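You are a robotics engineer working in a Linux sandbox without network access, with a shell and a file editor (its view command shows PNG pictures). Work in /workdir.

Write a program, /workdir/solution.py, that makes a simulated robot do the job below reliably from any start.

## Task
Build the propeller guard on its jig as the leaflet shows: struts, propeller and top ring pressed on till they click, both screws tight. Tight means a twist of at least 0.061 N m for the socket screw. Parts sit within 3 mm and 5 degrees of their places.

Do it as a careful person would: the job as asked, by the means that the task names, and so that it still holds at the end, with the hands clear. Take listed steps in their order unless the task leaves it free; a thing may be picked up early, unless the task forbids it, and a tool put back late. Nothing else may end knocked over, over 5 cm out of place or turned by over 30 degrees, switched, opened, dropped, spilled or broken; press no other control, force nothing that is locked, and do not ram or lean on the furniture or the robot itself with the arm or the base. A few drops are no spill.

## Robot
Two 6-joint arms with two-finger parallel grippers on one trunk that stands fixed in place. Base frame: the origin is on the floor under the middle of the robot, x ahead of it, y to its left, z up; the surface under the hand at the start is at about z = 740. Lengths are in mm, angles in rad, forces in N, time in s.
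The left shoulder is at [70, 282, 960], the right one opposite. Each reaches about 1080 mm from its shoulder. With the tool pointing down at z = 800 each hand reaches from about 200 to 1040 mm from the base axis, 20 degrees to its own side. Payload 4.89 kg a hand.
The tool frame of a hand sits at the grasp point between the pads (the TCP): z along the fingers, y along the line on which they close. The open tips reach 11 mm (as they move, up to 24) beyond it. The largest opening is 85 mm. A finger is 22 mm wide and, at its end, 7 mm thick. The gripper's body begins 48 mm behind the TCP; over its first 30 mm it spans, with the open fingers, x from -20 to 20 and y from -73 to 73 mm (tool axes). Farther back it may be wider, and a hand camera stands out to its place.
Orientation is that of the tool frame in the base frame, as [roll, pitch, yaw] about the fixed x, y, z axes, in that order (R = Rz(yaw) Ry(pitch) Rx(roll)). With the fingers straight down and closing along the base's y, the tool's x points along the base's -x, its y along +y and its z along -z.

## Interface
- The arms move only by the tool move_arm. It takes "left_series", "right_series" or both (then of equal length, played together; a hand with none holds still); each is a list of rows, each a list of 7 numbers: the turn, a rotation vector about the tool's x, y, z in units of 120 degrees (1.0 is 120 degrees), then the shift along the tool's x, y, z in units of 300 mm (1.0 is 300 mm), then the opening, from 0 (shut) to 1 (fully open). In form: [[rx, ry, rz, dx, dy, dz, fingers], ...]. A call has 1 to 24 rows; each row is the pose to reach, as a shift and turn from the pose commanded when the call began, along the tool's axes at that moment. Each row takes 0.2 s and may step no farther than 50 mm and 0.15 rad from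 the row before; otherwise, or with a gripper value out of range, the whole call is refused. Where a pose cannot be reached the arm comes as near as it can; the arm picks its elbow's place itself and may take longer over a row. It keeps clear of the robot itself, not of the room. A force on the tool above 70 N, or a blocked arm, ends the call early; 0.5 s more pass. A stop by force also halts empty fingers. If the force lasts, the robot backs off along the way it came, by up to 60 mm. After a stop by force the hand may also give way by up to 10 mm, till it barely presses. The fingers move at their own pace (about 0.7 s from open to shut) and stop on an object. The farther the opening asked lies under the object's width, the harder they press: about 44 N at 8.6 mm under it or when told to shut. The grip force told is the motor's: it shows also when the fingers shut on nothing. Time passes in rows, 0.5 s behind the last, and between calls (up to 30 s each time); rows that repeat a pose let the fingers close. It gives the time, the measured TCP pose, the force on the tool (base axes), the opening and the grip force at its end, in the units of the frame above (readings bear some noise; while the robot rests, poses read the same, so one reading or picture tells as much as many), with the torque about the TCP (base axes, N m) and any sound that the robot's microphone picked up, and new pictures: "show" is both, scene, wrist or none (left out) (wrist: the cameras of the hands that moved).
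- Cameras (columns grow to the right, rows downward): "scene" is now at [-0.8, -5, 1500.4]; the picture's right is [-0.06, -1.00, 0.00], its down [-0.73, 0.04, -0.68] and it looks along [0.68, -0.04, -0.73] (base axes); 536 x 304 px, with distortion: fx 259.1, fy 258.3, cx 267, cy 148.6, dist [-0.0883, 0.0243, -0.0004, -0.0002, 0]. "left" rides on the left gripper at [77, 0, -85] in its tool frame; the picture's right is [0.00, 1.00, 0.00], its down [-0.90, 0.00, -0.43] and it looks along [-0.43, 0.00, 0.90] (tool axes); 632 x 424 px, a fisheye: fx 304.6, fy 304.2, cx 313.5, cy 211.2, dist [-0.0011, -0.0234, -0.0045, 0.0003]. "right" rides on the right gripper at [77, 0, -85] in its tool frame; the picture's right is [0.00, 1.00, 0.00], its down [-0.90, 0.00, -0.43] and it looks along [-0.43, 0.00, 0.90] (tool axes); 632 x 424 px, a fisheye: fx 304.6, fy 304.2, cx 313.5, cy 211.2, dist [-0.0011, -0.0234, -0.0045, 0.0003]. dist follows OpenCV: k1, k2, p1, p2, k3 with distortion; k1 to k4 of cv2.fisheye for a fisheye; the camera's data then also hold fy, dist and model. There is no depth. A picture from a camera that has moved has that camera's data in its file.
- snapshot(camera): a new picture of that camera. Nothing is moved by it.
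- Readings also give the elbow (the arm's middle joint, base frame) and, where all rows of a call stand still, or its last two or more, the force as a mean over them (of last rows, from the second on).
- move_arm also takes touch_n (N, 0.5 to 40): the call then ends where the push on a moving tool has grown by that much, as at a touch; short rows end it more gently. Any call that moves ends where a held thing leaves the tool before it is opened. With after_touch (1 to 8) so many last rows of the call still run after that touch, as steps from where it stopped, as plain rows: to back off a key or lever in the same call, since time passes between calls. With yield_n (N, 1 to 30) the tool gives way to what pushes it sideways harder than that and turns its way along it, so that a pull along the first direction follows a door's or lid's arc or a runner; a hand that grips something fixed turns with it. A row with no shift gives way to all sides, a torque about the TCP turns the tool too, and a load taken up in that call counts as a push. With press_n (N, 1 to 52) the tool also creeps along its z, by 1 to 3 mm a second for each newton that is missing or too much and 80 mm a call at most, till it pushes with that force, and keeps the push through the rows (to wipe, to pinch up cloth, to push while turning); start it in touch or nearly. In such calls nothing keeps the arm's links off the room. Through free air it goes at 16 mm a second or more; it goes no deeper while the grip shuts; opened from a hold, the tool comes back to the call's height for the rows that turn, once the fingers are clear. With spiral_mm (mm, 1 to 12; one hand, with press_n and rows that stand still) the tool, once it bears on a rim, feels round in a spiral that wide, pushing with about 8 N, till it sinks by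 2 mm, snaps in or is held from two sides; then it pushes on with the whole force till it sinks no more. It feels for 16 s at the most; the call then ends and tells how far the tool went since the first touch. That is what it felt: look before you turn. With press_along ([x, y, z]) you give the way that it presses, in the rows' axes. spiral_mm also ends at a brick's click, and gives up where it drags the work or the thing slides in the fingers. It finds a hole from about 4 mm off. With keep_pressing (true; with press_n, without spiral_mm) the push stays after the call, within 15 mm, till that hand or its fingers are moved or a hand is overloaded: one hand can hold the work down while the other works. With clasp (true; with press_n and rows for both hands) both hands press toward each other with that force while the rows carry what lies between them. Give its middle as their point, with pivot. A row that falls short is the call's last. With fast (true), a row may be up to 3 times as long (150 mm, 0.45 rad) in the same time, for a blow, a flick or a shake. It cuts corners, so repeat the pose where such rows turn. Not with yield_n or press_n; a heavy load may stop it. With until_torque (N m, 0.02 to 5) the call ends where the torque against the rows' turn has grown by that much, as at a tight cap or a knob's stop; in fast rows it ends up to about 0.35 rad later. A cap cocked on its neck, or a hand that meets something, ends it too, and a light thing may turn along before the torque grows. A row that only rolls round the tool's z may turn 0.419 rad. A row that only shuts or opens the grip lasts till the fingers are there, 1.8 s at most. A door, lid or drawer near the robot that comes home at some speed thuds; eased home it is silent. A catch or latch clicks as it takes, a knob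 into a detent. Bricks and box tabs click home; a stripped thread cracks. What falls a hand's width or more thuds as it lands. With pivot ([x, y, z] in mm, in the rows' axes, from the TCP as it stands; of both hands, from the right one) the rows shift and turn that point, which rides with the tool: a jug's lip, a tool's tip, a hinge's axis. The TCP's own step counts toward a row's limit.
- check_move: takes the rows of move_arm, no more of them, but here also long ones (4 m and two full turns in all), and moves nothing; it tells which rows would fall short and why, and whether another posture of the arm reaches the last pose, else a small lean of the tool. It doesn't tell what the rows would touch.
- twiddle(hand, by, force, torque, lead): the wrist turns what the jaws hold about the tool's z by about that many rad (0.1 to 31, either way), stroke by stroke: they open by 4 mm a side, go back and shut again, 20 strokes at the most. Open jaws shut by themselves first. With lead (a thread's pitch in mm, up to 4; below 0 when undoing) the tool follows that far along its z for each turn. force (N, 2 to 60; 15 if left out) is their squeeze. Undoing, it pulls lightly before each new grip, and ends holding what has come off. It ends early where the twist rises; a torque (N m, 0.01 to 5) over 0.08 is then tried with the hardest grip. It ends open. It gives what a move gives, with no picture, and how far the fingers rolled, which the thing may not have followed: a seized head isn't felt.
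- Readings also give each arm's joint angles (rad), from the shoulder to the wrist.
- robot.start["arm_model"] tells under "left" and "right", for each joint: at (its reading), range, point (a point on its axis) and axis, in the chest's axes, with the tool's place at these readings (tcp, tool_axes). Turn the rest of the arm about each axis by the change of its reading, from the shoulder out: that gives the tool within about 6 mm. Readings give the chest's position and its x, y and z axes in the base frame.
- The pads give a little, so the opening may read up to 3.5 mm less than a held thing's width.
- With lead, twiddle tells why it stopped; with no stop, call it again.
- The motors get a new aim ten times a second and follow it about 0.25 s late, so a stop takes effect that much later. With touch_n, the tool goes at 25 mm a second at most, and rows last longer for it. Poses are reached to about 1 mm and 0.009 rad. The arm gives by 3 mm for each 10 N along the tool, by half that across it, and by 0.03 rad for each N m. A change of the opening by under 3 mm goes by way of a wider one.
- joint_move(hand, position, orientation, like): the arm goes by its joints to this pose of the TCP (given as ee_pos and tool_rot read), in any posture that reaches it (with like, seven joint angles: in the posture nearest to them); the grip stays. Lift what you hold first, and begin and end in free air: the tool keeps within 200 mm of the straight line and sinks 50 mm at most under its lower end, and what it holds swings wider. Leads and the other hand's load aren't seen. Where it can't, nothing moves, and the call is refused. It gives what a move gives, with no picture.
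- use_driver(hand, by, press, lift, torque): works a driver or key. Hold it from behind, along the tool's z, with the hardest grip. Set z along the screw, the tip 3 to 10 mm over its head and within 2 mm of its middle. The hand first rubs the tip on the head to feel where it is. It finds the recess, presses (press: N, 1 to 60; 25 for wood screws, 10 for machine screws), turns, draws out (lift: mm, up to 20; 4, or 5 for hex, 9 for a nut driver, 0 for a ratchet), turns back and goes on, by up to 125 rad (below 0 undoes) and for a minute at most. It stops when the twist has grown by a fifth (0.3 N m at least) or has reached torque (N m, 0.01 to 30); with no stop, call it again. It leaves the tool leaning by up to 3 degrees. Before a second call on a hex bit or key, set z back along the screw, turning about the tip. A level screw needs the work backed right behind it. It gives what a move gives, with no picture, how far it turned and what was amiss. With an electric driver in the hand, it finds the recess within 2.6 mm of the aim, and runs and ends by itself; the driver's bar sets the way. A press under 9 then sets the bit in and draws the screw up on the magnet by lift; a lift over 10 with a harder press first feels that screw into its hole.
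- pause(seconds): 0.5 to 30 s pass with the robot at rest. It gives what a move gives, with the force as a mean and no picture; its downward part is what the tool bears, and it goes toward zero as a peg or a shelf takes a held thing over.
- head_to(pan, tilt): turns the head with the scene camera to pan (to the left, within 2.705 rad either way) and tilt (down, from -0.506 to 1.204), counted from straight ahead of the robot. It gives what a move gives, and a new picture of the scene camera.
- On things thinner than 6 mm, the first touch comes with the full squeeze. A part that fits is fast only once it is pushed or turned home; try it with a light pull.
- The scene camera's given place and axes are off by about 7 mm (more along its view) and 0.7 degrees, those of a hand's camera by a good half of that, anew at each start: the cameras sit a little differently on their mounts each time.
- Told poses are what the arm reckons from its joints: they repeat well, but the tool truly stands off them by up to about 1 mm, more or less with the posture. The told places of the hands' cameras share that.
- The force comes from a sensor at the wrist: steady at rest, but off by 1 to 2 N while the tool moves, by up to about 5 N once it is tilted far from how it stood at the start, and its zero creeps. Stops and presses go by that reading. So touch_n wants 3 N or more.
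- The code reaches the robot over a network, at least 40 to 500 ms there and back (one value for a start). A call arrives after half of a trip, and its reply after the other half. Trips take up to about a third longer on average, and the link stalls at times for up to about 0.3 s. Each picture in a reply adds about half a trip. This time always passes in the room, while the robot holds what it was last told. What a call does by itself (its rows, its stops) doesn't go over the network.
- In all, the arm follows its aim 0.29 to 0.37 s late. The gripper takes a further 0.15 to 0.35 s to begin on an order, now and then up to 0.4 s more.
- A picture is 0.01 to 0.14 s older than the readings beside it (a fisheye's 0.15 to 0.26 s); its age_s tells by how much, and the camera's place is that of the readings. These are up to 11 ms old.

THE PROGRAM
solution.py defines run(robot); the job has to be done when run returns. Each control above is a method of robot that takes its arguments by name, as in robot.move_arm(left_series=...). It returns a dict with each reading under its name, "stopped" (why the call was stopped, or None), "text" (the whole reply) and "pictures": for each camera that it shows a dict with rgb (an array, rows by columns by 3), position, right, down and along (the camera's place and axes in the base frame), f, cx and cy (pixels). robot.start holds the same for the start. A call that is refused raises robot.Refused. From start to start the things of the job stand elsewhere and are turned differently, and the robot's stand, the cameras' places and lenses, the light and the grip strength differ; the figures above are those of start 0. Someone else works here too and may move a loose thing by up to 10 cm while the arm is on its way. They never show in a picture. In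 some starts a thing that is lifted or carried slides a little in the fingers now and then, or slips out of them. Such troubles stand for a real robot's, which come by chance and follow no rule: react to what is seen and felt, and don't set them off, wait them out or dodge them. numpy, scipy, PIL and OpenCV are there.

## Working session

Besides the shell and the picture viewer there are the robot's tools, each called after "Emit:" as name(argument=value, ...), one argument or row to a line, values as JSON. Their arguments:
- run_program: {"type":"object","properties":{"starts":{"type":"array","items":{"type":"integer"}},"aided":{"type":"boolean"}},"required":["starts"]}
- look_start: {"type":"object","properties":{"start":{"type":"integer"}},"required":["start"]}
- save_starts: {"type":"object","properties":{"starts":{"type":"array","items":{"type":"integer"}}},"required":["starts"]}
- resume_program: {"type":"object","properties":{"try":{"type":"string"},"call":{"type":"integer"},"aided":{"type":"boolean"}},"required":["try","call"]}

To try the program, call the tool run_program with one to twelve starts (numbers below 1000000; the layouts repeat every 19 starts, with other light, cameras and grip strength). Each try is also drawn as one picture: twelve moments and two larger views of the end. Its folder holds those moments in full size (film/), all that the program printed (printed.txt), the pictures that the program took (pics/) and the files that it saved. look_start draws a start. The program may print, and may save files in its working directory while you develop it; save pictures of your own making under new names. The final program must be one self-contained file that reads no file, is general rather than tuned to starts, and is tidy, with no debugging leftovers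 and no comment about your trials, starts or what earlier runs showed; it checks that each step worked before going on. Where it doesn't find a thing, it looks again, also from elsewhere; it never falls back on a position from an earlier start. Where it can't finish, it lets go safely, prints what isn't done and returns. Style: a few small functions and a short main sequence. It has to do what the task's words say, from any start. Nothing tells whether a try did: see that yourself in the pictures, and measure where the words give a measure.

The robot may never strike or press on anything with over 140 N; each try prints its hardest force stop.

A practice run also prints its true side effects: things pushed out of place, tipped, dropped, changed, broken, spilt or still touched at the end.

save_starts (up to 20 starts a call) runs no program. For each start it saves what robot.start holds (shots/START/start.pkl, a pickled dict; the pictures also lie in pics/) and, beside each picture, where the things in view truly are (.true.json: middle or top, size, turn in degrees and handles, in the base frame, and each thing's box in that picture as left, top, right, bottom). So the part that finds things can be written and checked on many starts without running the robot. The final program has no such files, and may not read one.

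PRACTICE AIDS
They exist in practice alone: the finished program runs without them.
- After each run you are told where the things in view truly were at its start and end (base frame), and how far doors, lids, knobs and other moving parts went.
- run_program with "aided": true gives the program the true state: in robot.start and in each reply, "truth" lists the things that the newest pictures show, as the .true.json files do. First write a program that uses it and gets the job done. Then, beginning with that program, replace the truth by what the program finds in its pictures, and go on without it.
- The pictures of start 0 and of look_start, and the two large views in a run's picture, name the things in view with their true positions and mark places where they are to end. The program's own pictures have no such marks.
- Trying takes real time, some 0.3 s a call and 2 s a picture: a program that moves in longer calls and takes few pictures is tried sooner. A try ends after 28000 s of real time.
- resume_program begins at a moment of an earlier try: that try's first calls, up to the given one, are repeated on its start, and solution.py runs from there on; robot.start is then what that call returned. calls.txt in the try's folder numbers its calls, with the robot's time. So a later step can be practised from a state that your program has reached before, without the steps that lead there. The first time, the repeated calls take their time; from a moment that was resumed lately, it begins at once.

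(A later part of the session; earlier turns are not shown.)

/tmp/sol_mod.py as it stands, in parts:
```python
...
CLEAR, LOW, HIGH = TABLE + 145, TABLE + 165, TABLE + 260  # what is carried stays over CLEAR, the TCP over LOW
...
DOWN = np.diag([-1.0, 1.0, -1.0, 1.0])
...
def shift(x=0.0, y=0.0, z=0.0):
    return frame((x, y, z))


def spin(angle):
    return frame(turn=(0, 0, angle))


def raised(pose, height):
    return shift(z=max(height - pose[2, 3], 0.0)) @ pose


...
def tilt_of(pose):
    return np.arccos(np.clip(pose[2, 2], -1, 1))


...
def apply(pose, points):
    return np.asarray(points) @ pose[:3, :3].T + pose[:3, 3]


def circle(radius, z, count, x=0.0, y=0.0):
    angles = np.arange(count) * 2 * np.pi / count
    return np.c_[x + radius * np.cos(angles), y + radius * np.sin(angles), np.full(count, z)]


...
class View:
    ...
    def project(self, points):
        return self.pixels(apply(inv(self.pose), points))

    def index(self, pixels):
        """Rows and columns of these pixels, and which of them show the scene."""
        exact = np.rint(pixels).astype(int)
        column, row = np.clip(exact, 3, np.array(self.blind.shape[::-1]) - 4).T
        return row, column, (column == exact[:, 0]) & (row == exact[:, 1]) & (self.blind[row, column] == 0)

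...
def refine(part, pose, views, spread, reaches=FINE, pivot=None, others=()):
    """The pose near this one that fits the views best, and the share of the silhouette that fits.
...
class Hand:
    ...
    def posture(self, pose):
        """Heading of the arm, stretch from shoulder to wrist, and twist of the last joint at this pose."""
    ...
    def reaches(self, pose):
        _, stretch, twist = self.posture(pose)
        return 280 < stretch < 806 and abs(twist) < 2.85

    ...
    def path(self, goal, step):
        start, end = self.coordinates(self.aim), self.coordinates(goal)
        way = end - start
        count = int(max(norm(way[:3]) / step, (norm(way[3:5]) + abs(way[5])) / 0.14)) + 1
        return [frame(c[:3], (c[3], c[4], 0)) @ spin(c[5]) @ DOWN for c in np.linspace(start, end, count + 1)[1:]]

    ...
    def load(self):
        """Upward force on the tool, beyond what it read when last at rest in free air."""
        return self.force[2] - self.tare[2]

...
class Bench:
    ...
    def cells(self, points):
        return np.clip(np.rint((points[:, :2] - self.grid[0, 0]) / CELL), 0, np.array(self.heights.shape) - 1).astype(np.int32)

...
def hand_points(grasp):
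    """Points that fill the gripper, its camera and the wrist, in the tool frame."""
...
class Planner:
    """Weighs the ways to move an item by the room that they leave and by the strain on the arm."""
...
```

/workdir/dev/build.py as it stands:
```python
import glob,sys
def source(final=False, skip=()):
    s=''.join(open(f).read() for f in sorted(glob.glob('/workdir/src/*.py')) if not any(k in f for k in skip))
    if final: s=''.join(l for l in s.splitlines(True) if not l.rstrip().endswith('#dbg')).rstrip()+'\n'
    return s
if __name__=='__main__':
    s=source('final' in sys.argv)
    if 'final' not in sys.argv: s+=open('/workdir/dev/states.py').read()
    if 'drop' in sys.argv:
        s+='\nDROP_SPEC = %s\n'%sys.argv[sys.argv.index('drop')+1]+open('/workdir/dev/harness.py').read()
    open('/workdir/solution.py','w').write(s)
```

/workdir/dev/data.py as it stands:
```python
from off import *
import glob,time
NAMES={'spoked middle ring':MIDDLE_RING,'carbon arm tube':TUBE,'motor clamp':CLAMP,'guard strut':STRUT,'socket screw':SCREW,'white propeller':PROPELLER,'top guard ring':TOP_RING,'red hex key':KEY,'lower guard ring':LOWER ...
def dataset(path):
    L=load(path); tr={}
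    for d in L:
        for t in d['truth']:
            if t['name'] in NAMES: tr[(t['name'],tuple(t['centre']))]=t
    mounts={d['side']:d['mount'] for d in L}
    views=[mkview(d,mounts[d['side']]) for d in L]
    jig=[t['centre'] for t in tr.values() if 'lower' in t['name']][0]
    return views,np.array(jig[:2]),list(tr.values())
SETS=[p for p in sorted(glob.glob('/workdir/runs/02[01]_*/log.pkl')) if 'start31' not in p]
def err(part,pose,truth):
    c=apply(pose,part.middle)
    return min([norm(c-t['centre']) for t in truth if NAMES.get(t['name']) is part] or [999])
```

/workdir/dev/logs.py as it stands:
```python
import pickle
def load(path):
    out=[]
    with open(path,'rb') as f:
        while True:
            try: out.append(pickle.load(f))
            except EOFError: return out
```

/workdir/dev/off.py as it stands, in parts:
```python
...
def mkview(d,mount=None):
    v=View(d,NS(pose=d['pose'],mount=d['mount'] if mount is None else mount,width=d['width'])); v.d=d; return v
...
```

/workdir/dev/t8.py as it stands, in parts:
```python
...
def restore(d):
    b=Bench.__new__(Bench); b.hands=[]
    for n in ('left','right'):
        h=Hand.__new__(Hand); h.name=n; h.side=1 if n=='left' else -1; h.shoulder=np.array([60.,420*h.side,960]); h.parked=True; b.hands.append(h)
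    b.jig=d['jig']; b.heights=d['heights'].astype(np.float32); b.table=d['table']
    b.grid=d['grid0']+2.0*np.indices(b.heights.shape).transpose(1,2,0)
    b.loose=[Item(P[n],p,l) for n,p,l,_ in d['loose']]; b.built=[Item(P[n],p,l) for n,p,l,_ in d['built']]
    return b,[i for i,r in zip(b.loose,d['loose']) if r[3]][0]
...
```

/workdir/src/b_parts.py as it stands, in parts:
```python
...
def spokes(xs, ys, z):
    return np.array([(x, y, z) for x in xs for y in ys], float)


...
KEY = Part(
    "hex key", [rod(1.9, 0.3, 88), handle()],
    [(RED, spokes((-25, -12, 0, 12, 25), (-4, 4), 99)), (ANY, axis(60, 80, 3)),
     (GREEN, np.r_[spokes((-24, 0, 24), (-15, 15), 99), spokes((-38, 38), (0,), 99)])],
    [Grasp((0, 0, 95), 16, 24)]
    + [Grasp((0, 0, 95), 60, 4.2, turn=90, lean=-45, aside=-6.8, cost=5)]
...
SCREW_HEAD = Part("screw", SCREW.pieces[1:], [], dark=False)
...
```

```bash
cd /workdir; cat dev/pics.py dev/t8.py dev/off.py
```

```text
import sys
from off import *
run=sys.argv[1]; L=load(f'/workdir/runs/{run}/log.pkl'); ks=[int(a) for a in sys.argv[2:] if a.isdigit()]
F=load(f'/workdir/runs/{run}/fits.pkl') if 'fits' in sys.argv or 'crop' in sys.argv else []
PARTS={p.name:p for p in [*KIT,LOWER_RING]}
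ims=[]
for k in ks:
    d=L[k]; im=d['rgb'].copy(); v=mkview(d)
    fs=[f for f in F if k in f[3]]
    if 'crop' in sys.argv:
        ims+=[overlay(v,PARTS[f[1]].at(f[2]),420) for f in fs if f[0] not in ('anchor','identify')]; continue
    for f in fs:
        for u in v.outline(PARTS[f[1]].at(f[2]),v.cover([]))[1]: cv2.circle(im,tuple(np.round(u).astype(int)),0,(255,0,0),-1)
    cv2.putText(im,str(k),(5,20),0,0.7,(255,255,0),2); ims.append(im)
tile(ims,cols=2 if 'crop' not in sys.argv else 3)
"""replays Bench.spot from bench.pkl: python t8.py run [max] [index...]"""
from data import *
import sol_mod as S, os, sys
os.chdir('/tmp')
P={p.name:p for p in [*KIT,LOWER_RING]}
def restore(d):
    b=Bench.__new__(Bench); b.hands=[]
    for n in ('left','right'):
        h=Hand.__new__(Hand); h.name=n; h.side=1 if n=='left' else -1; h.shoulder=np.array([60.,420*h.side,960]); h.parked=True; b.hands.append(h)
    b.jig=d['jig']; b.heights=d['heights'].astype(np.float32); b.table=d['table']
    b.grid=d['grid0']+2.0*np.indices(b.heights.shape).transpose(1,2,0)
    b.loose=[Item(P[n],p,l) for n,p,l,_ in d['loose']]; b.built=[Item(P[n],p,l) for n,p,l,_ in d['built']]
    return b,[i for i,r in zip(b.loose,d['loose']) if r[3]][0]
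if __name__=='__main__':
    S.note=lambda *a: a[0]!='cradle' and print(*[np.round(x,2) if isinstance(x,(float,np.floating)) else x for x in a]); S.log_bench=lambda *a:None; S.log_fit=lambda *a:None
    run=sys.argv[1]; L=load(f'/workdir/runs/{run}/log.pkl'); want=[int(a) for a in sys.argv[2:]]; ims=[]
    for d in load(f'/workdir/runs/{run}/bench.pkl'):
        if want and d['views'][-1]+1 not in want: continue
        b,item=restore(d); vs=[mkview(L[k]) for k in d['views']]; t=time.time()
        print('==',d['views'][-1]+1,item.part.name,item.middle().round(),d['reach']); f=b.spot(item,vs,d['reach'])
        if f:
            T=min((t for v in vs for t in v.d['truth'] if NAMES.get(t['name']) is item.part),key=lambda t:norm(f.middle()-t['centre']),default=None)
            print('   true',T and (T['centre'],T['tilt']),'t %.1f'%(time.time()-t)); ims+=[overlay(v,f.pieces(),250) for v in vs[:4:2]]
            item.pose,item.lost=f.pose,False; b.carve(vs); p=Planner(b,item).aside(); print('   aside',p and (round(p.cost,1),p.grasp.point,p.grasp.lean))
    if ims: tile(ims[:24],cols=6)
import sys,os; sys.path.insert(0,'/workdir/dev')
from build import source
from logs import load
from types import SimpleNamespace as NS
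open('/tmp/sol_mod.py','w').write(source()); sys.path.insert(0,'/tmp')
from sol_mod import *
def mkview(d,mount=None):
    v=View(d,NS(pose=d['pose'],mount=d['mount'] if mount is None else mount,width=d['width'])); v.d=d; return v
def overlay(view,pieces,size=400,gamma=0.8,others=(),pad=15):
    P,uv,nr=view.outline(pieces,view.cover(others))
    allp=view.project(np.concatenate(pieces)); h,w=view.blind.shape
    x0,y0=np.clip(allp.min(0)-pad,0,[w-20,h-20]).astype(int); x1,y1=np.clip(allp.max(0)+pad,20,[w,h]).astype(int)
    im=(255*(view.d['rgb'][y0:y1,x0:x1]/255.)**gamma).astype(np.uint8); sc=size/max(im.shape[:2])
    im=cv2.resize(im,None,fx=sc,fy=sc,interpolation=cv2.INTER_CUBIC)
    for u in uv: cv2.circle(im,tuple(np.round(((u-[x0,y0]+0.5)*sc-0.5)*8).astype(int)),7,(255,0,0),-1,cv2.LINE_AA,3)
    return im
def tile(ims,out='/tmp/m.png',cols=4):
    h=max(i.shape[0] for i in ims);w=max(i.shape[1] for i in ims)
    W=np.zeros((h*((len(ims)+cols-1)//cols),w*cols,3),np.uint8)
    for k,i in enumerate(ims): W[(k//cols)*h:(k//cols)*h+i.shape[0],(k%cols)*w:(k%cols)*w+i.shape[1]]=i
    cv2.imwrite(out,W[...,::-1])
```

```bash
cd /workdir; for s in 69 60; do echo == $s; tail -n 60 runs/040_start$s/notes.txt | cut -c1-170; cat runs/040_start$s/printed.txt | tail -20 | cut -c1-200; done
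```

```text
== 69
[103] stopped: stopped in row 8 (left hand): it sank and bears again, or is held from two sides; the commanded pose is now the measured one
[103] pressed 15.79 [-1.4  0.7  1.2]  stopped in row 8 (left hand): it sank and bears again, or is held from two sides; the commanded pose is now the measured one
[105] anchor middle ring [763.7  48.1 798.7] 0.91 [ 0.66 -1.8   0.22] [-0.29 -0.09 -2.75]
[105] touch screw True 18.4 [-0.1  0.1  1.2] 
[105] stopped: stopped in row 8 (left hand): it sank and bears again, or is held from two sides; the commanded pose is now the measured one
[105] pressed 15.05 [ 0.8 -0.7  1.4]  stopped in row 8 (left hand): it sank and bears again, or is held from two sides; the commanded pose is now the measured one
[107] anchor middle ring [762.5  49.5 798.7] 0.89 [-0.49 -0.4   0.23] [-0.09 -0.35 -2.21]
[107] touch screw True 14.72 [-0.3  0.2  1. ] 
[107] stopped: stopped in row 8 (left hand): it sank and bears again, or is held from two sides; the commanded pose is now the measured one
[107] pressed 14.31 [0.  0.2 0.7]  stopped in row 8 (left hand): it sank and bears again, or is held from two sides; the commanded pose is now the measured one
[108] TROUBLE the screw does not go in
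[110]    spot screw [781.37 236.18 750.53] 0.03 0.86 2
[110] plan screw left 6.61 (0, 0, 18.5) 0 0.03 0.0
[111] take screw [781.5 235.7 750.6] 1.0 [ 0.14 -0.43  0.05]
[111] grip screw 8.0 [ 0.2 -0.3  0.5] [ 0.49  0.17 -0.29]
[112] anchor middle ring [763.   47.5 798.6] 0.93 [-0.04 -2.39  0.15] [ 0.05 -0.11 -5.19]
[112] touch screw True 18.41 [0.1 0.1 1.1] 
[112] pressed 17.1 [ 2.  -0.8  5.8]  None
[114] anchor middle ring [762.5  47.7 798.7] 0.94 [-0.54 -2.19  0.16] [ 0.07 -0.12 -3.  ]
[114] touch screw True 19.91 [-0.3  0.4  0.7] 
[114] stopped: stopped in row 8 (left hand): it sank and bears again, or is held from two sides; the commanded pose is now the measured one
[114] pressed 16.7 [ 1.8 -0.5  1.2]  stopped in row 8 (left hand): it sank and bears again, or is held from two sides; the commanded pose is now the measured one
[116] anchor middle ring [762.   48.6 798.6] 0.94 [-0.99 -1.32  0.13] [ 0.03 -0.07 -3.68]
[116] touch screw True 19.59 [0.1 0.  0.8] 
[116] stopped: stopped in row 8 (left hand): it sank and bears again, or is held from two sides; the commanded pose is now the measured one
[116] pressed 16.33 [0.2 0.6 1. ]  stopped in row 8 (left hand): it sank and bears again, or is held from two sides; the commanded pose is now the measured one
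[118] anchor middle ring [763.2  47.7 798.6] 0.94 [ 0.23 -2.19  0.15] [ 0.12 -0.09 -5.38]
[118] touch screw True 19.19 [0.1 0.4 0.9] 
[118] stopped: stopped in row 8 (left hand): it sank and bears again, or is held from two sides; the commanded pose is now the measured one
[118] pressed 15.83 [1.1 0.4 0.8]  stopped in row 8 (left hand): it sank and bears again, or is held from two sides; the commanded pose is now the measured one
[120] anchor middle ring [762.1  48.7 798.6] 0.96 [-0.9  -1.15  0.15] [ 0.26 -0.09 -2.64]
[120] touch screw True 18.48 [0.1 0.6 1.2] 
[120] stopped: stopped in row 8 (left hand): it sank and bears again, or is held from two sides; the commanded pose is now the measured one
[120] pressed 15.39 [-0.8  0.5  0.9]  stopped in row 8 (left hand): it sank and bears again, or is held from two sides; the commanded pose is now the measured one
[121] TROUBLE the screw does not go in
[123]    spot screw [781.31 237.45 750.5 ] 0.03 0.69 2
[123] plan screw left 7.01 (0, 0, 18.5) 0 0.03 0.0
[124] take screw [781.5 237.5 750.5] 1.0 [0.16 0.08 0.02]
[124] grip screw 8.0 [0.1 0.  0.2] [-0.23 -0.02  0.01]
[125] anchor middle ring [763.7  48.5 798.8] 0.92 [ 0.75 -1.46  0.27] [-0.34 -0.32 -3.41]
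[125] touch screw True 20.01 [ 0.4  0.1 -0.2] 
[125] stopped: stopped in row 8 (left hand): it sank and bears again, or is held from two sides; the commanded pose is now the measured one
[125] pressed 17.18 [ 0.6 -0.1  0.7]  stopped in row 8 (left hand): it sank and bears again, or is held from two sides; the commanded pose is now the measured one
[127] anchor middle ring [762.7  49.4 798.7] 0.91 [-0.26 -0.48  0.24] [-0.27 -0.22 -2.71]
[127] touch screw True 16.9 [-0.4  0.2  0.8] 
[127] stopped: stopped in row 8 (left hand): it sank and bears again, or is held from two sides; the commanded pose is now the measured one
[127] pressed 16.59 [-1.1  0.   0.9]  stopped in row 8 (left hand): it sank and bears again, or is held from two sides; the commanded pose is now the measured one
[129] anchor middle ring [763.7  48.  798.7] 0.91 [ 0.68 -1.86  0.2 ] [-0.43 -0.17 -2.65]
[129] touch screw True 19.71 [-0.1 -0.1  1.1] 
[129] stopped: stopped in row 8 (left hand): it sank and bears again, or is held from two sides; the commanded pose is now the measured one
[129] pressed 15.9 [ 0.4 -0.8  0.8]  stopped in row 8 (left hand): it sank and bears again, or is held from two sides; the commanded pose is now the measured one
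[131] anchor middle ring [762.6  49.5 798.7] 0.91 [-0.43 -0.43  0.24] [-0.25 -0.08 -3.92]
[131] touch screw True 18.31 [0.3 0.6 0. ] 
[131] stopped: stopped in row 8 (left hand): it sank and bears again, or is held from two sides; the commanded pose is now the measured one
[131] pressed 15.49 [-0.4  0.7  1. ]  stopped in row 8 (left hand): it sank and bears again, or is held from two sides; the commanded pose is now the measured one
[133] anchor middle ring [762.7  48.3 798.8] 0.91 [-0.27 -1.61  0.27] [-0.33 -0.11 -3.75]
[133] touch screw True 15.31 [0.2 0.3 1. ] 
[133] stopped: stopped in row 8 (left hand): it sank and bears again, or is held from two sides; the commanded pose is now the measured one
[133] pressed 14.69 [ 0.8 -0.2  1. ]  stopped in row 8 (left hand): it sank and bears again, or is held from two sides; the commanded pose is now the measured one
[134] TROUBLE the screw does not go in
Trying again: the screw does not sit right
Trying again: the screw does not go in
Trying again: the screw does not go in
Trying again: the screw does not go in
Trying again: the screw does not go in
Giving up, as too many mishaps. Not done: fit the screw, fit the screw, tighten the screw, tighten the screw, put the key back, fit the propeller, fit the top ring, press the top ring on
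== 60
[109]    out [-0.1 -0.2 -0.6] -0.02
[110] held hex key [792.  -99.8 887.2] 0.71 0.71 0.87 [ 0.07 -0.02 -0.21] [ 1.13 -0.46  4.38]
[110] anchor middle ring [ 763.8 -100.6  798.5] 0.93 [ 0.47 -0.55  0.04] [ 0.13 -0.11 -0.89]
[110]   stroke touch 2.03 end 10.03 twist 0.02 F [-1.   1.3  3.2] q6 2.62 slid 1.63 
[110]    out [ 0.1  0.1 -0.3] 0.01
[111] held hex key [ 790.9 -100.   888.1] 0.76 0.76 0.72 [ 0.07 -0.   -0.21] [ 0.99 -0.36  3.99]
[111] anchor middle ring [ 763.6 -100.8  798.6] 0.94 [ 0.24 -0.8   0.08] [-0.    0.07 -1.71]
[111]   stroke touch 2.23 end 9.93 twist 0.0 F [0.4 1.3 2.7] q6 2.62 slid 1.64 
[111]    out [ 0.8 -0.3 -0.9] -0.01
[112] held hex key [ 791.1 -100.5  888.2] 0.61 0.61 0.78 [ 0.06  0.08 -0.37] [-0.3 -0.2  3.3]
[112] anchor middle ring [ 763.5 -100.6  798.6] 0.91 [ 0.21 -0.58  0.07] [ 0.07  0.04 -1.36]
[112]   stroke touch 2.08 end 9.98 twist 0.01 F [-0.2  2.4  1.5] q6 2.62 slid 1.48 
[112]    out [-0.5  0.6 -0.2] -0.01
[113] held hex key [ 791.7 -100.7  887.4] 0.81 0.81 0.78 [ 0.04  0.08 -0.38] [ 0.28 -0.36  3.66]
[113] anchor middle ring [ 763.7 -100.8  798.6] 0.94 [ 0.38 -0.79  0.08] [-0.04  0.1  -0.84]
[113]   stroke touch 8.86 end 8.86 twist -0.01 F [ 0.8 -0.2  0.9] q6 -2.61 slid 1.46 
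[113]    out [-0.4  0.1 -0.2] 0.0
[114] held hex key [ 792.1 -101.5  888.1] 0.74 0.74 0.76 [ 0.03  0.13 -0.39] [ 0.14 -0.08  2.97]
[114] anchor middle ring [ 762.9 -100.8  798.6] 0.91 [-0.39 -0.75  0.1 ] [-0.02  0.15  0.73]
[114]   stroke touch 8.15 end 8.15 twist 0.01 F [0.1 0.  0.6] q6 -2.61 slid 1.45 
[114]    out [ 0.3  0.2 -0.2] -0.02
[116] held hex key [ 885.9 -272.6  954.7] 0.86 0.86 0.88 [-0.06  0.03 -0.57] [-0.21  9.08 -1.27]
[117] held hex key [ 794.5 -100.6  888.1] 0.63 0.63 0.78 [ 0.08  0.13 -0.07] [-0.1  -0.16  4.08]
[117] anchor middle ring [ 763.1 -100.8  798.6] 0.92 [-0.22 -0.77  0.11] [0.05 0.09 1.13]
[117]   stroke touch 9.41 end 9.41 twist 0.0 F [ 0.2 -0.1  0.1] q6 -2.62 slid 1.21 
[117]    out [ 0.2 -0.5 -0.8] -0.01
[118] held hex key [793.6 -99.1 887.5] 0.56 0.56 0.74 [ 0.09  0.11 -0.07] [-0.33 -0.25  2.72]
[118] anchor middle ring [ 762.9 -100.7  798.6] 0.92 [-0.43 -0.67  0.08] [0.01 0.2  0.1 ]
[118]   stroke touch 8.71 end 8.71 twist 0.01 F [-0.2  0.2  0.4] q6 -2.61 slid 1.21 
[118]    out [-0.4  0.1 -0.1] 0.0
[119] held hex key [792.3 -98.7 887.8] 0.55 0.55 0.71 [ 0.09  0.09 -0.07] [ 0.18 -0.29  2.71]
[119] anchor middle ring [ 762.9 -100.7  798.6] 0.93 [-0.43 -0.64  0.13] [-0.05  0.24 -0.33]
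[119]   stroke touch 2.0 end 9.7 twist 0.02 F [-0.5 -0.1  3.3] q6 2.62 slid 1.2 
[119]    out [ 0.  -0.1 -0.4] 0.02
[120] held hex key [791.6 -97.5 887.4] 0.58 0.58 0.72 [ 0.07  0.14 -0.07] [-0.57 -0.05  4.38]
[120] anchor middle ring [ 763.  -100.4  798.6] 0.94 [-0.27 -0.38  0.09] [0.14 0.09 0.64]
[120]   stroke touch 2.01 end 9.71 twist 0.0 F [-0.1  0.1  3.3] q6 2.62 slid 1.21 
[120]    out [-0.2  0.2 -0.6] -0.03
[120] TROUBLE a screw does not get tight
[124]    spot hex key [ 856.2  -134.98  811.9 ] 46.07 0.22 4
[124]    spot hex key [878.06 -96.78 873.18] 171.3 0.17 4
[124]    spot hex key [890.17 -98.2  791.5 ] 0.12 0.15 4
[124] inspect failed hex key [ 883.37 -272.08  835.29]
[144]    spot hex key [897.07 -42.45 799.47] 179.94 0.02 4
[144]    spot hex key [844.09 -46.4  757.83] 86.48 0.01 4
[144] inspect failed hex key [ 763.31 -100.04  800.  ]
[146]    spot hex key [895.09 -58.34 791.42] 179.18 0.17 2
[146]    spot hex key [874.28 -35.43 789.14] 159.87 0.08 2
[148]    spot hex key [896.48 -58.46 791.64] 179.7 0.43 4
[148] rake hex key None
[152]    spot hex key [896.77 -58.25 791.67] 179.86 0.08 4
[152] inspect failed hex key [902.45 -35.94 745.53]
[172]    spot hex key [895.69 -57.19 811.16] 20.99 0.02 4
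[172]    spot hex key [872.15 -57.2  799.55] 0.14 0.01 4
[172]    spot hex key [839.25 -69.53 827.8 ] 58.57 0.01 4
[172] inspect failed hex key [ 763.31 -100.04  800.  ]
[176]    spot hex key [854.31 -70.4  750.74] 86.67 0.04 4
[176] inspect failed hex key [894.2  -80.57 753.46]
[178]    spot hex key [896.71 -58.28 791.48] 179.45 0.76 2
[178] rake hex key None
Trying again: a screw does not get tight
Giving up, as no hex key can be found and taken. Not done: tighten the screw, tighten the screw, put the key back, fit the propeller, fit the top ring, press the top ring on
```

```bash
cd /workdir/dev; grep -n "shows" ../runs/040_*/notes.txt | grep -E "screw|hex" | cut -c1-170; python t8.py 040_start60 148 178; python pics.py 040_start69 74 75 fits
```

```text
../runs/040_start57/notes.txt:121:[87] shows screw [792.4   1.  815.5] 0.64 [ 0.81 -0.13 -0.  ] [0.23 0.06 0.01]
../runs/040_start57/notes.txt:129:[93] shows screw [733.8   0.6 815.5] 0.64 [ 0.2  -0.72 -0.05] [ 0.14 -0.13 -0.  ]
../runs/040_start57/notes.txt:193:[113] shows hex key [ 882.8 -171.4  797.5] 0.72 [-7.14 -0.23  1.41] [133.03  -0.4   -1.56]
../runs/040_start57/notes.txt:204:[125] shows hex key [ 882.6 -170.5  796.7] 0.75 [-1.63  0.75  0.21] [20.62 -2.31  4.14]
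../runs/040_start60/notes.txt:97:[79] shows screw [ 792.4 -100.7  815.5] 0.63 [ 0.07 -0.68 -0.02] [ 0.41 -0.25  0.02]
../runs/040_start60/notes.txt:107:[85] shows screw [ 734.1 -100.   815.4] 0.72 [-0.21  0.   -0.08] [ 0.08 -0.39  0.01]
../runs/040_start66/notes.txt:97:[77] shows screw [691.    0.4 815.3] 0.79 [ 0.23  0.04 -0.16] [-0.17 -0.22  0.  ]
../runs/040_start66/notes.txt:105:[83] shows screw [632.9   0.4 815.4] 0.69 [ 0.18 -0.07 -0.1 ] [-0.04 -0.16 -0.  ]
../runs/040_start66/notes.txt:153:[100] shows hex key [ 782.  -170.3  796.1] 0.76 [-0.7   0.86 -0.39] [ 3.66  1.43 -2.72]
../runs/040_start66/notes.txt:176:[111] shows hex key [ 782.5 -170.4  796.5] 0.71 [-6.57  1.27  0.47] [128.01  -8.14   8.53]
../runs/040_start66/notes.txt:187:[123] shows hex key [ 783.1 -170.5  796.3] 0.74 [ 0.78  0.6  -0.24] [-3.8   2.72 -6.  ]
../runs/040_start67/notes.txt:93:[74] shows screw [643.4 -50.5 815.5] 0.77 [ 1.2  -0.75  0.02] [-0.08 -0.07  0.01]
../runs/040_start67/notes.txt:101:[80] shows screw [584.9 -50.4 815.6] 0.5 [ 0.71 -0.68  0.05] [-0.12 -0.26  0.01]
../runs/040_start67/notes.txt:171:[101] shows hex key [ 734.2 -221.9  796.2] 0.75 [-0.71 -0.05 -0.3 ] [20.23 -3.61  0.01]
../runs/040_start68/notes.txt:93:[74] shows screw [ 691.9 -100.1  815.4] 0.75 [ 0.18 -0.19 -0.13] [ 0.33  0.16 -0.  ]
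../runs/040_start68/notes.txt:101:[80] shows screw [ 633.8 -100.4  815.4] 0.57 [ 0.12 -0.59 -0.08] [0.06 0.14 0.02]
../runs/040_start68/notes.txt:127:[92] shows hex key [ 783.4 -271.1  797.4] 0.72 [-1.23  1.29  0.89] [ 28.88 -17.72   7.26]
../runs/040_start68/notes.txt:176:[109] shows hex key [ 784.1 -271.7  796.9] 0.79 [ 1.53 -0.84  0.38] [-10.94  11.68  -6.68]
../runs/040_start69/notes.txt:97:[76] shows screw [792.1  48.7 815.5] 0.3 [ 0.14 -1.23 -0.02] [ 0.16 -0.14 -0.02]
== 148 hex key [897. -59. 792.] 130
   spot hex key [896.41 -58.31 791.43] 179.93 0.56 4
   true ([896.0, -58.0, 791.0], 180) t 6.9
   aside None
== 178 hex key [897. -59. 792.] 20
   spot hex key [896.82 -58.15 791.16] 179.66 0.8 2
   true ([896.0, -58.0, 791.0], 180) t 2.1
   aside None
```

View /tmp/m.png

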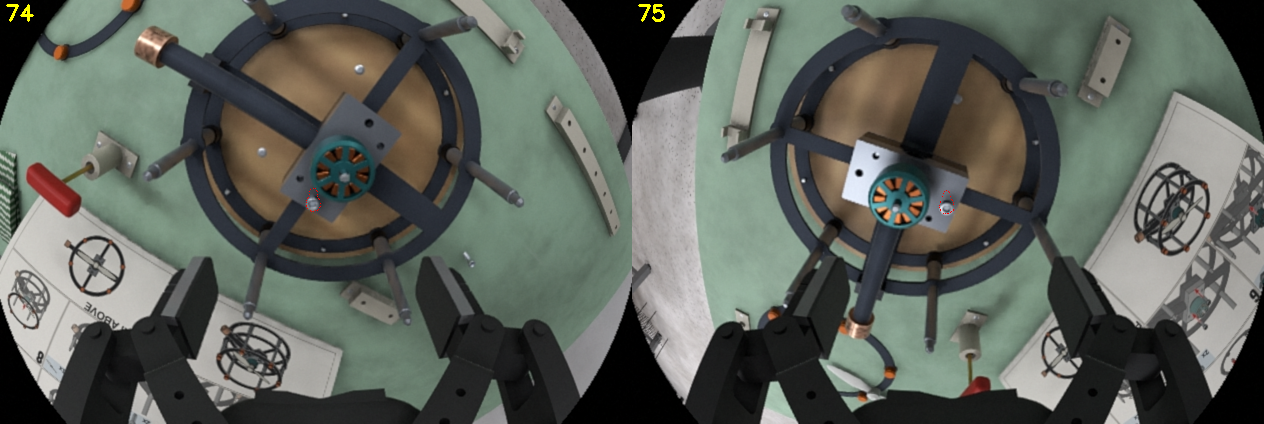

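```bash
cd /workdir/dev; cat > /tmp/x.py <<'E'
from off import *
import glob,os
rows=[]
for d in sorted(glob.glob('/workdir/runs/0[34]*')):
    if not os.path.exists(d+'/fits.pkl'): continue
    try: F=[f for f in load(d+'/fits.pkl') if f[0]=='shows' and f[1]=='screw']
    except Exception as e: continue
    if not F: continue
    L=load(d+'/log.pkl')
    for n,f in enumerate(F[:2]):
        vs=[mkview(L[k]) for k in f[3]]
        pose=shift(*-np.array(f[4][1]))@f[2]
        out=[]
        for p in [pose]+([pose@shift(0,0,0)] if 0 else [])+([shift(-58,0,0)@pose] if n==0 else []):
            q,s=refine(SCREW_HEAD,p,vs,(1,1,0.3,0.01,0.01,0.01))
            singles=[refine(SCREW_HEAD,p,[v],(1,1,0.3,0.01,0.01,0.01))[1] for v in vs]
            dark=[]
            for v in vs:
                r,c,_=v.index(v.project(apply(p,circle(1.2,13,8))))
                r2,c2,_=v.index(v.project(apply(p,spokes((-3,3),(-9,9),13))))
                dark.append(np.median(v.image[r,c].mean(1))/np.median(v.image[r2,c2].mean(1)))
            out.append('%.2f (%.2f %.2f) d%.1f dark %.2f %.2f'%(s,*singles,norm((q-p)[:3,3]),*dark))
        print(os.path.basename(d),n,' | '.join(out))
E
python - < /tmp/x.py
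```

```text
031_start26 0 0.66 (0.50 0.64) d0.5 dark 0.68 2.10 | 0.20 (0.12 0.23) d1.6 dark 0.23 0.22
033_start46 0 0.57 (0.78 0.52) d0.4 dark 1.54 1.70 | 0.21 (0.16 0.39) d0.9 dark 0.05 0.14
033_start46 1 0.43 (0.52 0.91) d0.5 dark 1.66 1.25
033_start55 0 0.65 (0.39 0.83) d0.4 dark 1.69 1.19 | 0.19 (0.22 0.24) d1.2 dark 0.48 0.13
033_start55 1 0.72 (0.61 0.39) d0.2 dark 1.49 0.87
035_start46 0 0.74 (0.61 0.52) d1.1 dark 1.64 1.28 | 0.25 (0.20 0.26) d1.7 dark 0.20 0.31
036_start46 0 0.70 (0.74 0.91) d1.0 dark 1.37 1.24 | 0.23 (0.16 0.39) d1.7 dark 0.22 0.25
037_start46 0 0.63 (0.70 0.65) d0.3 dark 1.32 2.00 | 0.25 (0.20 0.30) d1.3 dark 0.06 0.12
037_start46 1 0.39 (0.52 0.52) d0.3 dark 1.47 1.26
040_start57 0 0.64 (0.95 0.55) d0.8 dark 0.67 1.55 | 0.24 (0.16 0.36) d1.1 dark 0.18 0.21
040_start57 1 0.61 (0.50 0.45) d0.7 dark 1.31 0.59
040_start60 0 0.63 (0.83 0.57) d0.7 dark 0.84 1.90 | 0.27 (0.16 0.22) d2.0 dark 0.10 0.22
040_start60 1 0.72 (0.57 0.83) d0.2 dark 1.52 0.96
040_start66 0 0.75 (0.25 0.71) d0.3 dark 0.91 1.32 | 0.18 (0.26 0.19) d1.2 dark 0.08 0.21
040_start66 1 0.60 (0.58 0.92) d0.1 dark 1.16 0.61
040_start67 0 0.73 (0.64 0.32) d1.4 dark 0.70 0.52 | 0.24 (0.28 0.36) d0.6 dark 0.41 0.43
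040_start67 1 0.45 (0.45 0.27) d1.0 dark 0.89 0.51
040_start68 0 0.75 (0.68 0.91) d0.3 dark 1.40 0.90 | 0.28 (0.20 0.41) d1.1 dark 0.30 0.19
040_start68 1 0.59 (0.45 0.32) d0.6 dark 1.32 0.90
040_start69 0 0.35 (0.23 0.32) d1.4 dark 1.53 0.54 | 0.29 (0.24 0.27) d1.2 dark 0.43 0.49
```

```bash
cd /workdir/dev; cat > /tmp/x.py <<'E'
from t8 import *
run='040_start60'; L=load(f'/workdir/runs/{run}/log.pkl')
d=[d for d in load(f'/workdir/runs/{run}/bench.pkl') if d['views'][-1]+1==178][0]
b,item=restore(d); print(item.pose.round(2), b.jig[:3,3])
P_=Planner(b,item)
for g in KEY.grasps[-4:]:
  for h in b.hands:
    for turn in (0,np.pi):
        tool=item.pose@spin(turn)@g.tool
        pts=apply(tool,hand_points(g)); cells=tuple(b.cells(pts).T)
        bad=pts[:,2]<=P_.margins[-1][1][cells]
        print(g.turn,h.name,tool[:3,3].round(),'lean %.2f'%tilt_of(tool@DOWN),h.reaches(tool),h.reaches(raised(tool,LOW)),np.round(h.posture(tool),2),np.round(h.posture(raised(tool,LOW)),2),bad.sum(),pts[bad].mean(0).round() if bad.any() else '')
import matplotlib
E
python - < /tmp/x.py
```

```text
[[  0.26  -0.96   0.01 896.77]
 [ -0.96  -0.26  -0.   -58.79]
 [  0.    -0.01  -1.   843.07]
 [  0.     0.     0.     1.  ]] [ 763.31 -100.04  748.5 ]
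0 left [897. -59. 835.] lean 0.01 False False [ -0.38 861.    -2.22] [ -0.38 873.2   -2.22] 0 
0 left [897. -59. 835.] lean 0.01 False False [ -0.38 861.     0.92] [ -0.38 873.2    0.92] 0 
0 right [897. -59. 835.] lean 0.01 False False [  0.26 808.52  -1.58] [  0.26 821.51  -1.58] 0 
0 right [897. -59. 835.] lean 0.01 False False [  0.26 808.52   1.56] [  0.26 821.51   1.56] 0 
45 left [897. -59. 835.] lean 0.01 False False [ -0.38 861.    -1.43] [ -0.38 873.2   -1.43] 0 
45 left [897. -59. 835.] lean 0.01 False False [ -0.38 861.     1.71] [ -0.38 873.2    1.71] 0 
45 right [897. -59. 835.] lean 0.01 False False [  0.26 808.52  -0.79] [  0.26 821.51  -0.79] 0 
45 right [897. -59. 835.] lean 0.01 False False [  0.26 808.52   2.35] [  0.26 821.51   2.35] 0 
90 left [897. -59. 835.] lean 0.01 False False [ -0.38 861.    -0.65] [ -0.38 873.2   -0.65] 0 
90 left [897. -59. 835.] lean 0.01 False False [ -0.38 861.     2.49] [ -0.38 873.2    2.49] 0 
90 right [897. -59. 835.] lean 0.01 False False [  0.26 808.52  -0.01] [  0.26 821.51  -0.01] 0 
90 right [897. -59. 835.] lean 0.01 False False [  0.26 808.52   3.13] [  0.26 821.51   3.13] 0 
135 left [897. -59. 835.] lean 0.01 False False [ -0.38 861.     0.14] [ -0.38 873.2    0.14] 0 
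135 left [897. -59. 835.] lean 0.01 False False [ -0.38 861.    -3.  ] [ -0.38 873.2   -3.  ] 0 
135 right [897. -59. 835.] lean 0.01 False False [  0.26 808.52   0.78] [  0.26 821.51   0.78] 0 
135 right [897. -59. 835.] lean 0.01 False False [  0.26 808.52  -2.36] [  0.26 821.51  -2.36] 0 Traceback (most recent call last):
  File "<stdin>", line 13, in <module>
ModuleNotFoundError: No module named 'matplotlib'
```

```bash
cd /workdir/dev; cp -r ../src src_ctx8_a; grep -n -B6 -A8 "not where" ../runs/040_start66/notes.txt | cut -c1-170; grep -n -A14 "plan middle" ../runs/040_start69/notes.txt ../runs/040_start57/notes.txt -h | cut -c1-150
```

```text
84-[66] touch motor clamp True 0.3 [-0.3 -0.3  0.7] 
85-[68] shows motor clamp [661.6   0.3 827.1] 0.87 [ 0.02 -0.21 -0.11] [6.63 5.52 1.69]
86-[68] STATE 10 262
87-[70]    spot screw [ 637.52 -165.91  750.51] 0.02 0.62 2
88-[70] plan screw left 5.4 (0, 0, 18.5) 0 0.02 0.0
89-[71] take screw [ 636.4 -166.   750.5] 0.17 [-1.11 -0.06  0.04]
90:[71] TROUBLE the screw is not where it was
91-[73]    spot screw [632.44 181.87 750.51] 0.03 0.79 2
92-[73] plan screw left 3.17 (0, 0, 18.5) 0 0.03 0.0
93-[74] take screw [632.7 181.7 750.5] 1.0 [ 0.26 -0.14  0.01]
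94-[74] grip screw 8.0 [-0.4  0.1  0.1] [-0.31  0.15 -0.05]
95-[75] anchor middle ring [662.3   0.1 798.7] 0.94 [ 0.61 -0.29  0.15] [ 0.02  0.2  -0.28]
96-[75] touch screw True 4.02 [-0.2 -0.1  1.2] 
97-[77] shows screw [691.    0.4 815.3] 0.79 [ 0.23  0.04 -0.16] [-0.17 -0.22  0.  ]
98-[77] STATE 11 298
61:[52] plan middle ring left 0.36 (0, 0, 9) 0 0.12 0.0
62-[53] take middle ring [829.  392.4 748.3] 0.93 [-0.91 -0.1   0.34]
63-[53] grip middle ring 71.8 [0.5 0.5 0.1] [ 0.71 -0.03 -0.13]
64-[54] held middle ring [763.4  49.1 881. ] 0.9 0.9 0.9 [0.27 0.51 0.1 ] [-2.25 -0.53 -0.1 ]
65-[54] anchor lower ring [762.5  48.3 754.4] 0.94 [-0.45 -1.65  0.06] [-0.14 -0.08  0.78]
66-[54] touch middle ring True 63.1 [-0.3  0.7 -0.2] 
67-[55] held middle ring [763.3  48.  861.6] 0.89 0.89 0.89 [0.27 0.51 0.1 ] [-1.7  -0.36 -0.01]
68-[56] held middle ring [763.   50.4 881.5] 0.9 0.9 0.9 [0.27 0.5  0.09] [-2.29 -0.29  0.05]
69-[56] anchor lower ring [762.3  48.7 754.4] 0.95 [-0.67 -1.24  0.01] [-0.12 -0.01 -2.2 ]
70-[56] touch middle ring True 0.41 [0.6 0.8 0.3] 
71-[58] shows middle ring [763.3  48.5 799. ] 0.74 [ 0.26 -1.41  0.48] [ 0.6  -1.   -5.64]
72-[58] STATE 8 214
73-[60]    spot tube [587.57  69.26 759.64] 89.85 0.69 2
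74-[60] plan tube left 2.16 (0, 0, -15) -90 0.15 0.0
75-[61] take tube [587.5  68.8 759.5] 0.81 [-0.07 -0.5  -0.1 ]
--
61:[52] plan middle ring left 0.3 (0, 0, 9) 0 0.09 0.0
62-[53] take middle ring [788.6 327.8 748.3] 0.92 [0.51 0.05 0.15]
63-[53] grip middle ring 72.0 [ 0.2 -0.7  1.2] [-0.22 -0.   -0.34]
64-[54] held middle ring [762.5   1.3 881. ] 0.88 0.88 0.89 [0.31 0.28 0.5 ] [ 0.61 -0.23  3.18]
65-[54] anchor lower ring [762.5   0.  754.4] 0.95 [-0.14 -1.16  0.01] [-0.07  0.13  0.92]
66-[54] touch middle ring True 61.8 [ 0.  -0.3  0. ] 
67-[55] held middle ring [762.7  -0.4 860.2] 0.9 0.9 0.91 [0.28 0.29 0.58] [-0.19 -0.48  2.97]
68-[56] held middle ring [762.4   1.8 881.7] 0.89 0.89 0.89 [0.28 0.28 0.55] [ 0.08 -0.69  3.02]
69-[56] anchor lower ring [762.5  -0.2 754.4] 0.97 [-0.09 -1.39  0.03] [-0.14  0.15  1.19]
70-[56] touch middle ring True 62.35 [1.6 0.  1.8] 
71-[57] held middle ring [761.7   0.  860.8] 0.9 0.9 0.91 [0.29 0.3  0.55] [ 0.1  -0.44  2.93]
72-[58] held middle ring [762.8   0.9 882. ] 0.89 0.89 0.89 [0.28 0.28 0.54] [ 0.39 -0.57  3.07]
73-[58] anchor lower ring [762.7  -0.1 754.4] 0.99 [ 0.05 -1.31  0.02] [-0.08  0.09  0.53]
74-[58] touch middle ring True 62.36 [1.  0.5 2.2] 
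75-[59] held middle ring [764.   -0.1 860.9] 0.9 0.9 0.91 [0.29 0.29 0.54] [ 0.14 -0.6   2.88]
--
89:[65] plan middle ring left 0.38 (0, 0, 9) 0 0.16 0.0
90-[66] take middle ring [788.7 326.6 748.4] 0.94 [-0.24 -0.14  0.42]
91-[66] grip middle ring 72.0 [ 0.2 -0.2  1.6] [-0.03  0.13 -0.39]
92-[67] held middle ring [762.5   0.9 881.1] 0.9 0.9 0.91 [0.33 0.31 0.57] [-2.56  1.06 -0.7 ]
93-[67] anchor lower ring [762.2  -0.  754.4] 0.95 [-0.41 -1.24  0.03] [-0.04  0.01  1.78]
94-[67] touch middle ring True 0.43 [0.5 0.3 0.8] 
95-[69] shows middle ring [762.6   0.1 799. ] 0.73 [ 0.02 -1.14  0.53] [-1.46 -1.41  4.87]
96-[69] STATE 8 260
97-[71]    spot tube [586.97  19.79 759.72] 89.85 0.73 2
98-[71] plan tube left 2.14 (0, 0, -15) -90 0.15 0.0
99-[72] take tube [587.4  19.6 759.7] 0.84 [ 0.41 -0.16 -0.06]
100-[72] grip tube 15.7 [0.6 0.1 1.7] [-0.21  0.14  0.03]
101-[73] held tube [762.5 -64.7 826.1] 0.86 0.69 0.84 [-0.17 -0.02  4.29] [ 0.01 -0.23 -2.86]
102-[73] anchor middle ring [763.3   0.4 798.7] 0.88 [ 0.68 -0.85  0.24] [-1.28  0.03  4.82]
103-[73] touch tube True -4.08 [0.2 0.1 2. ] 
```

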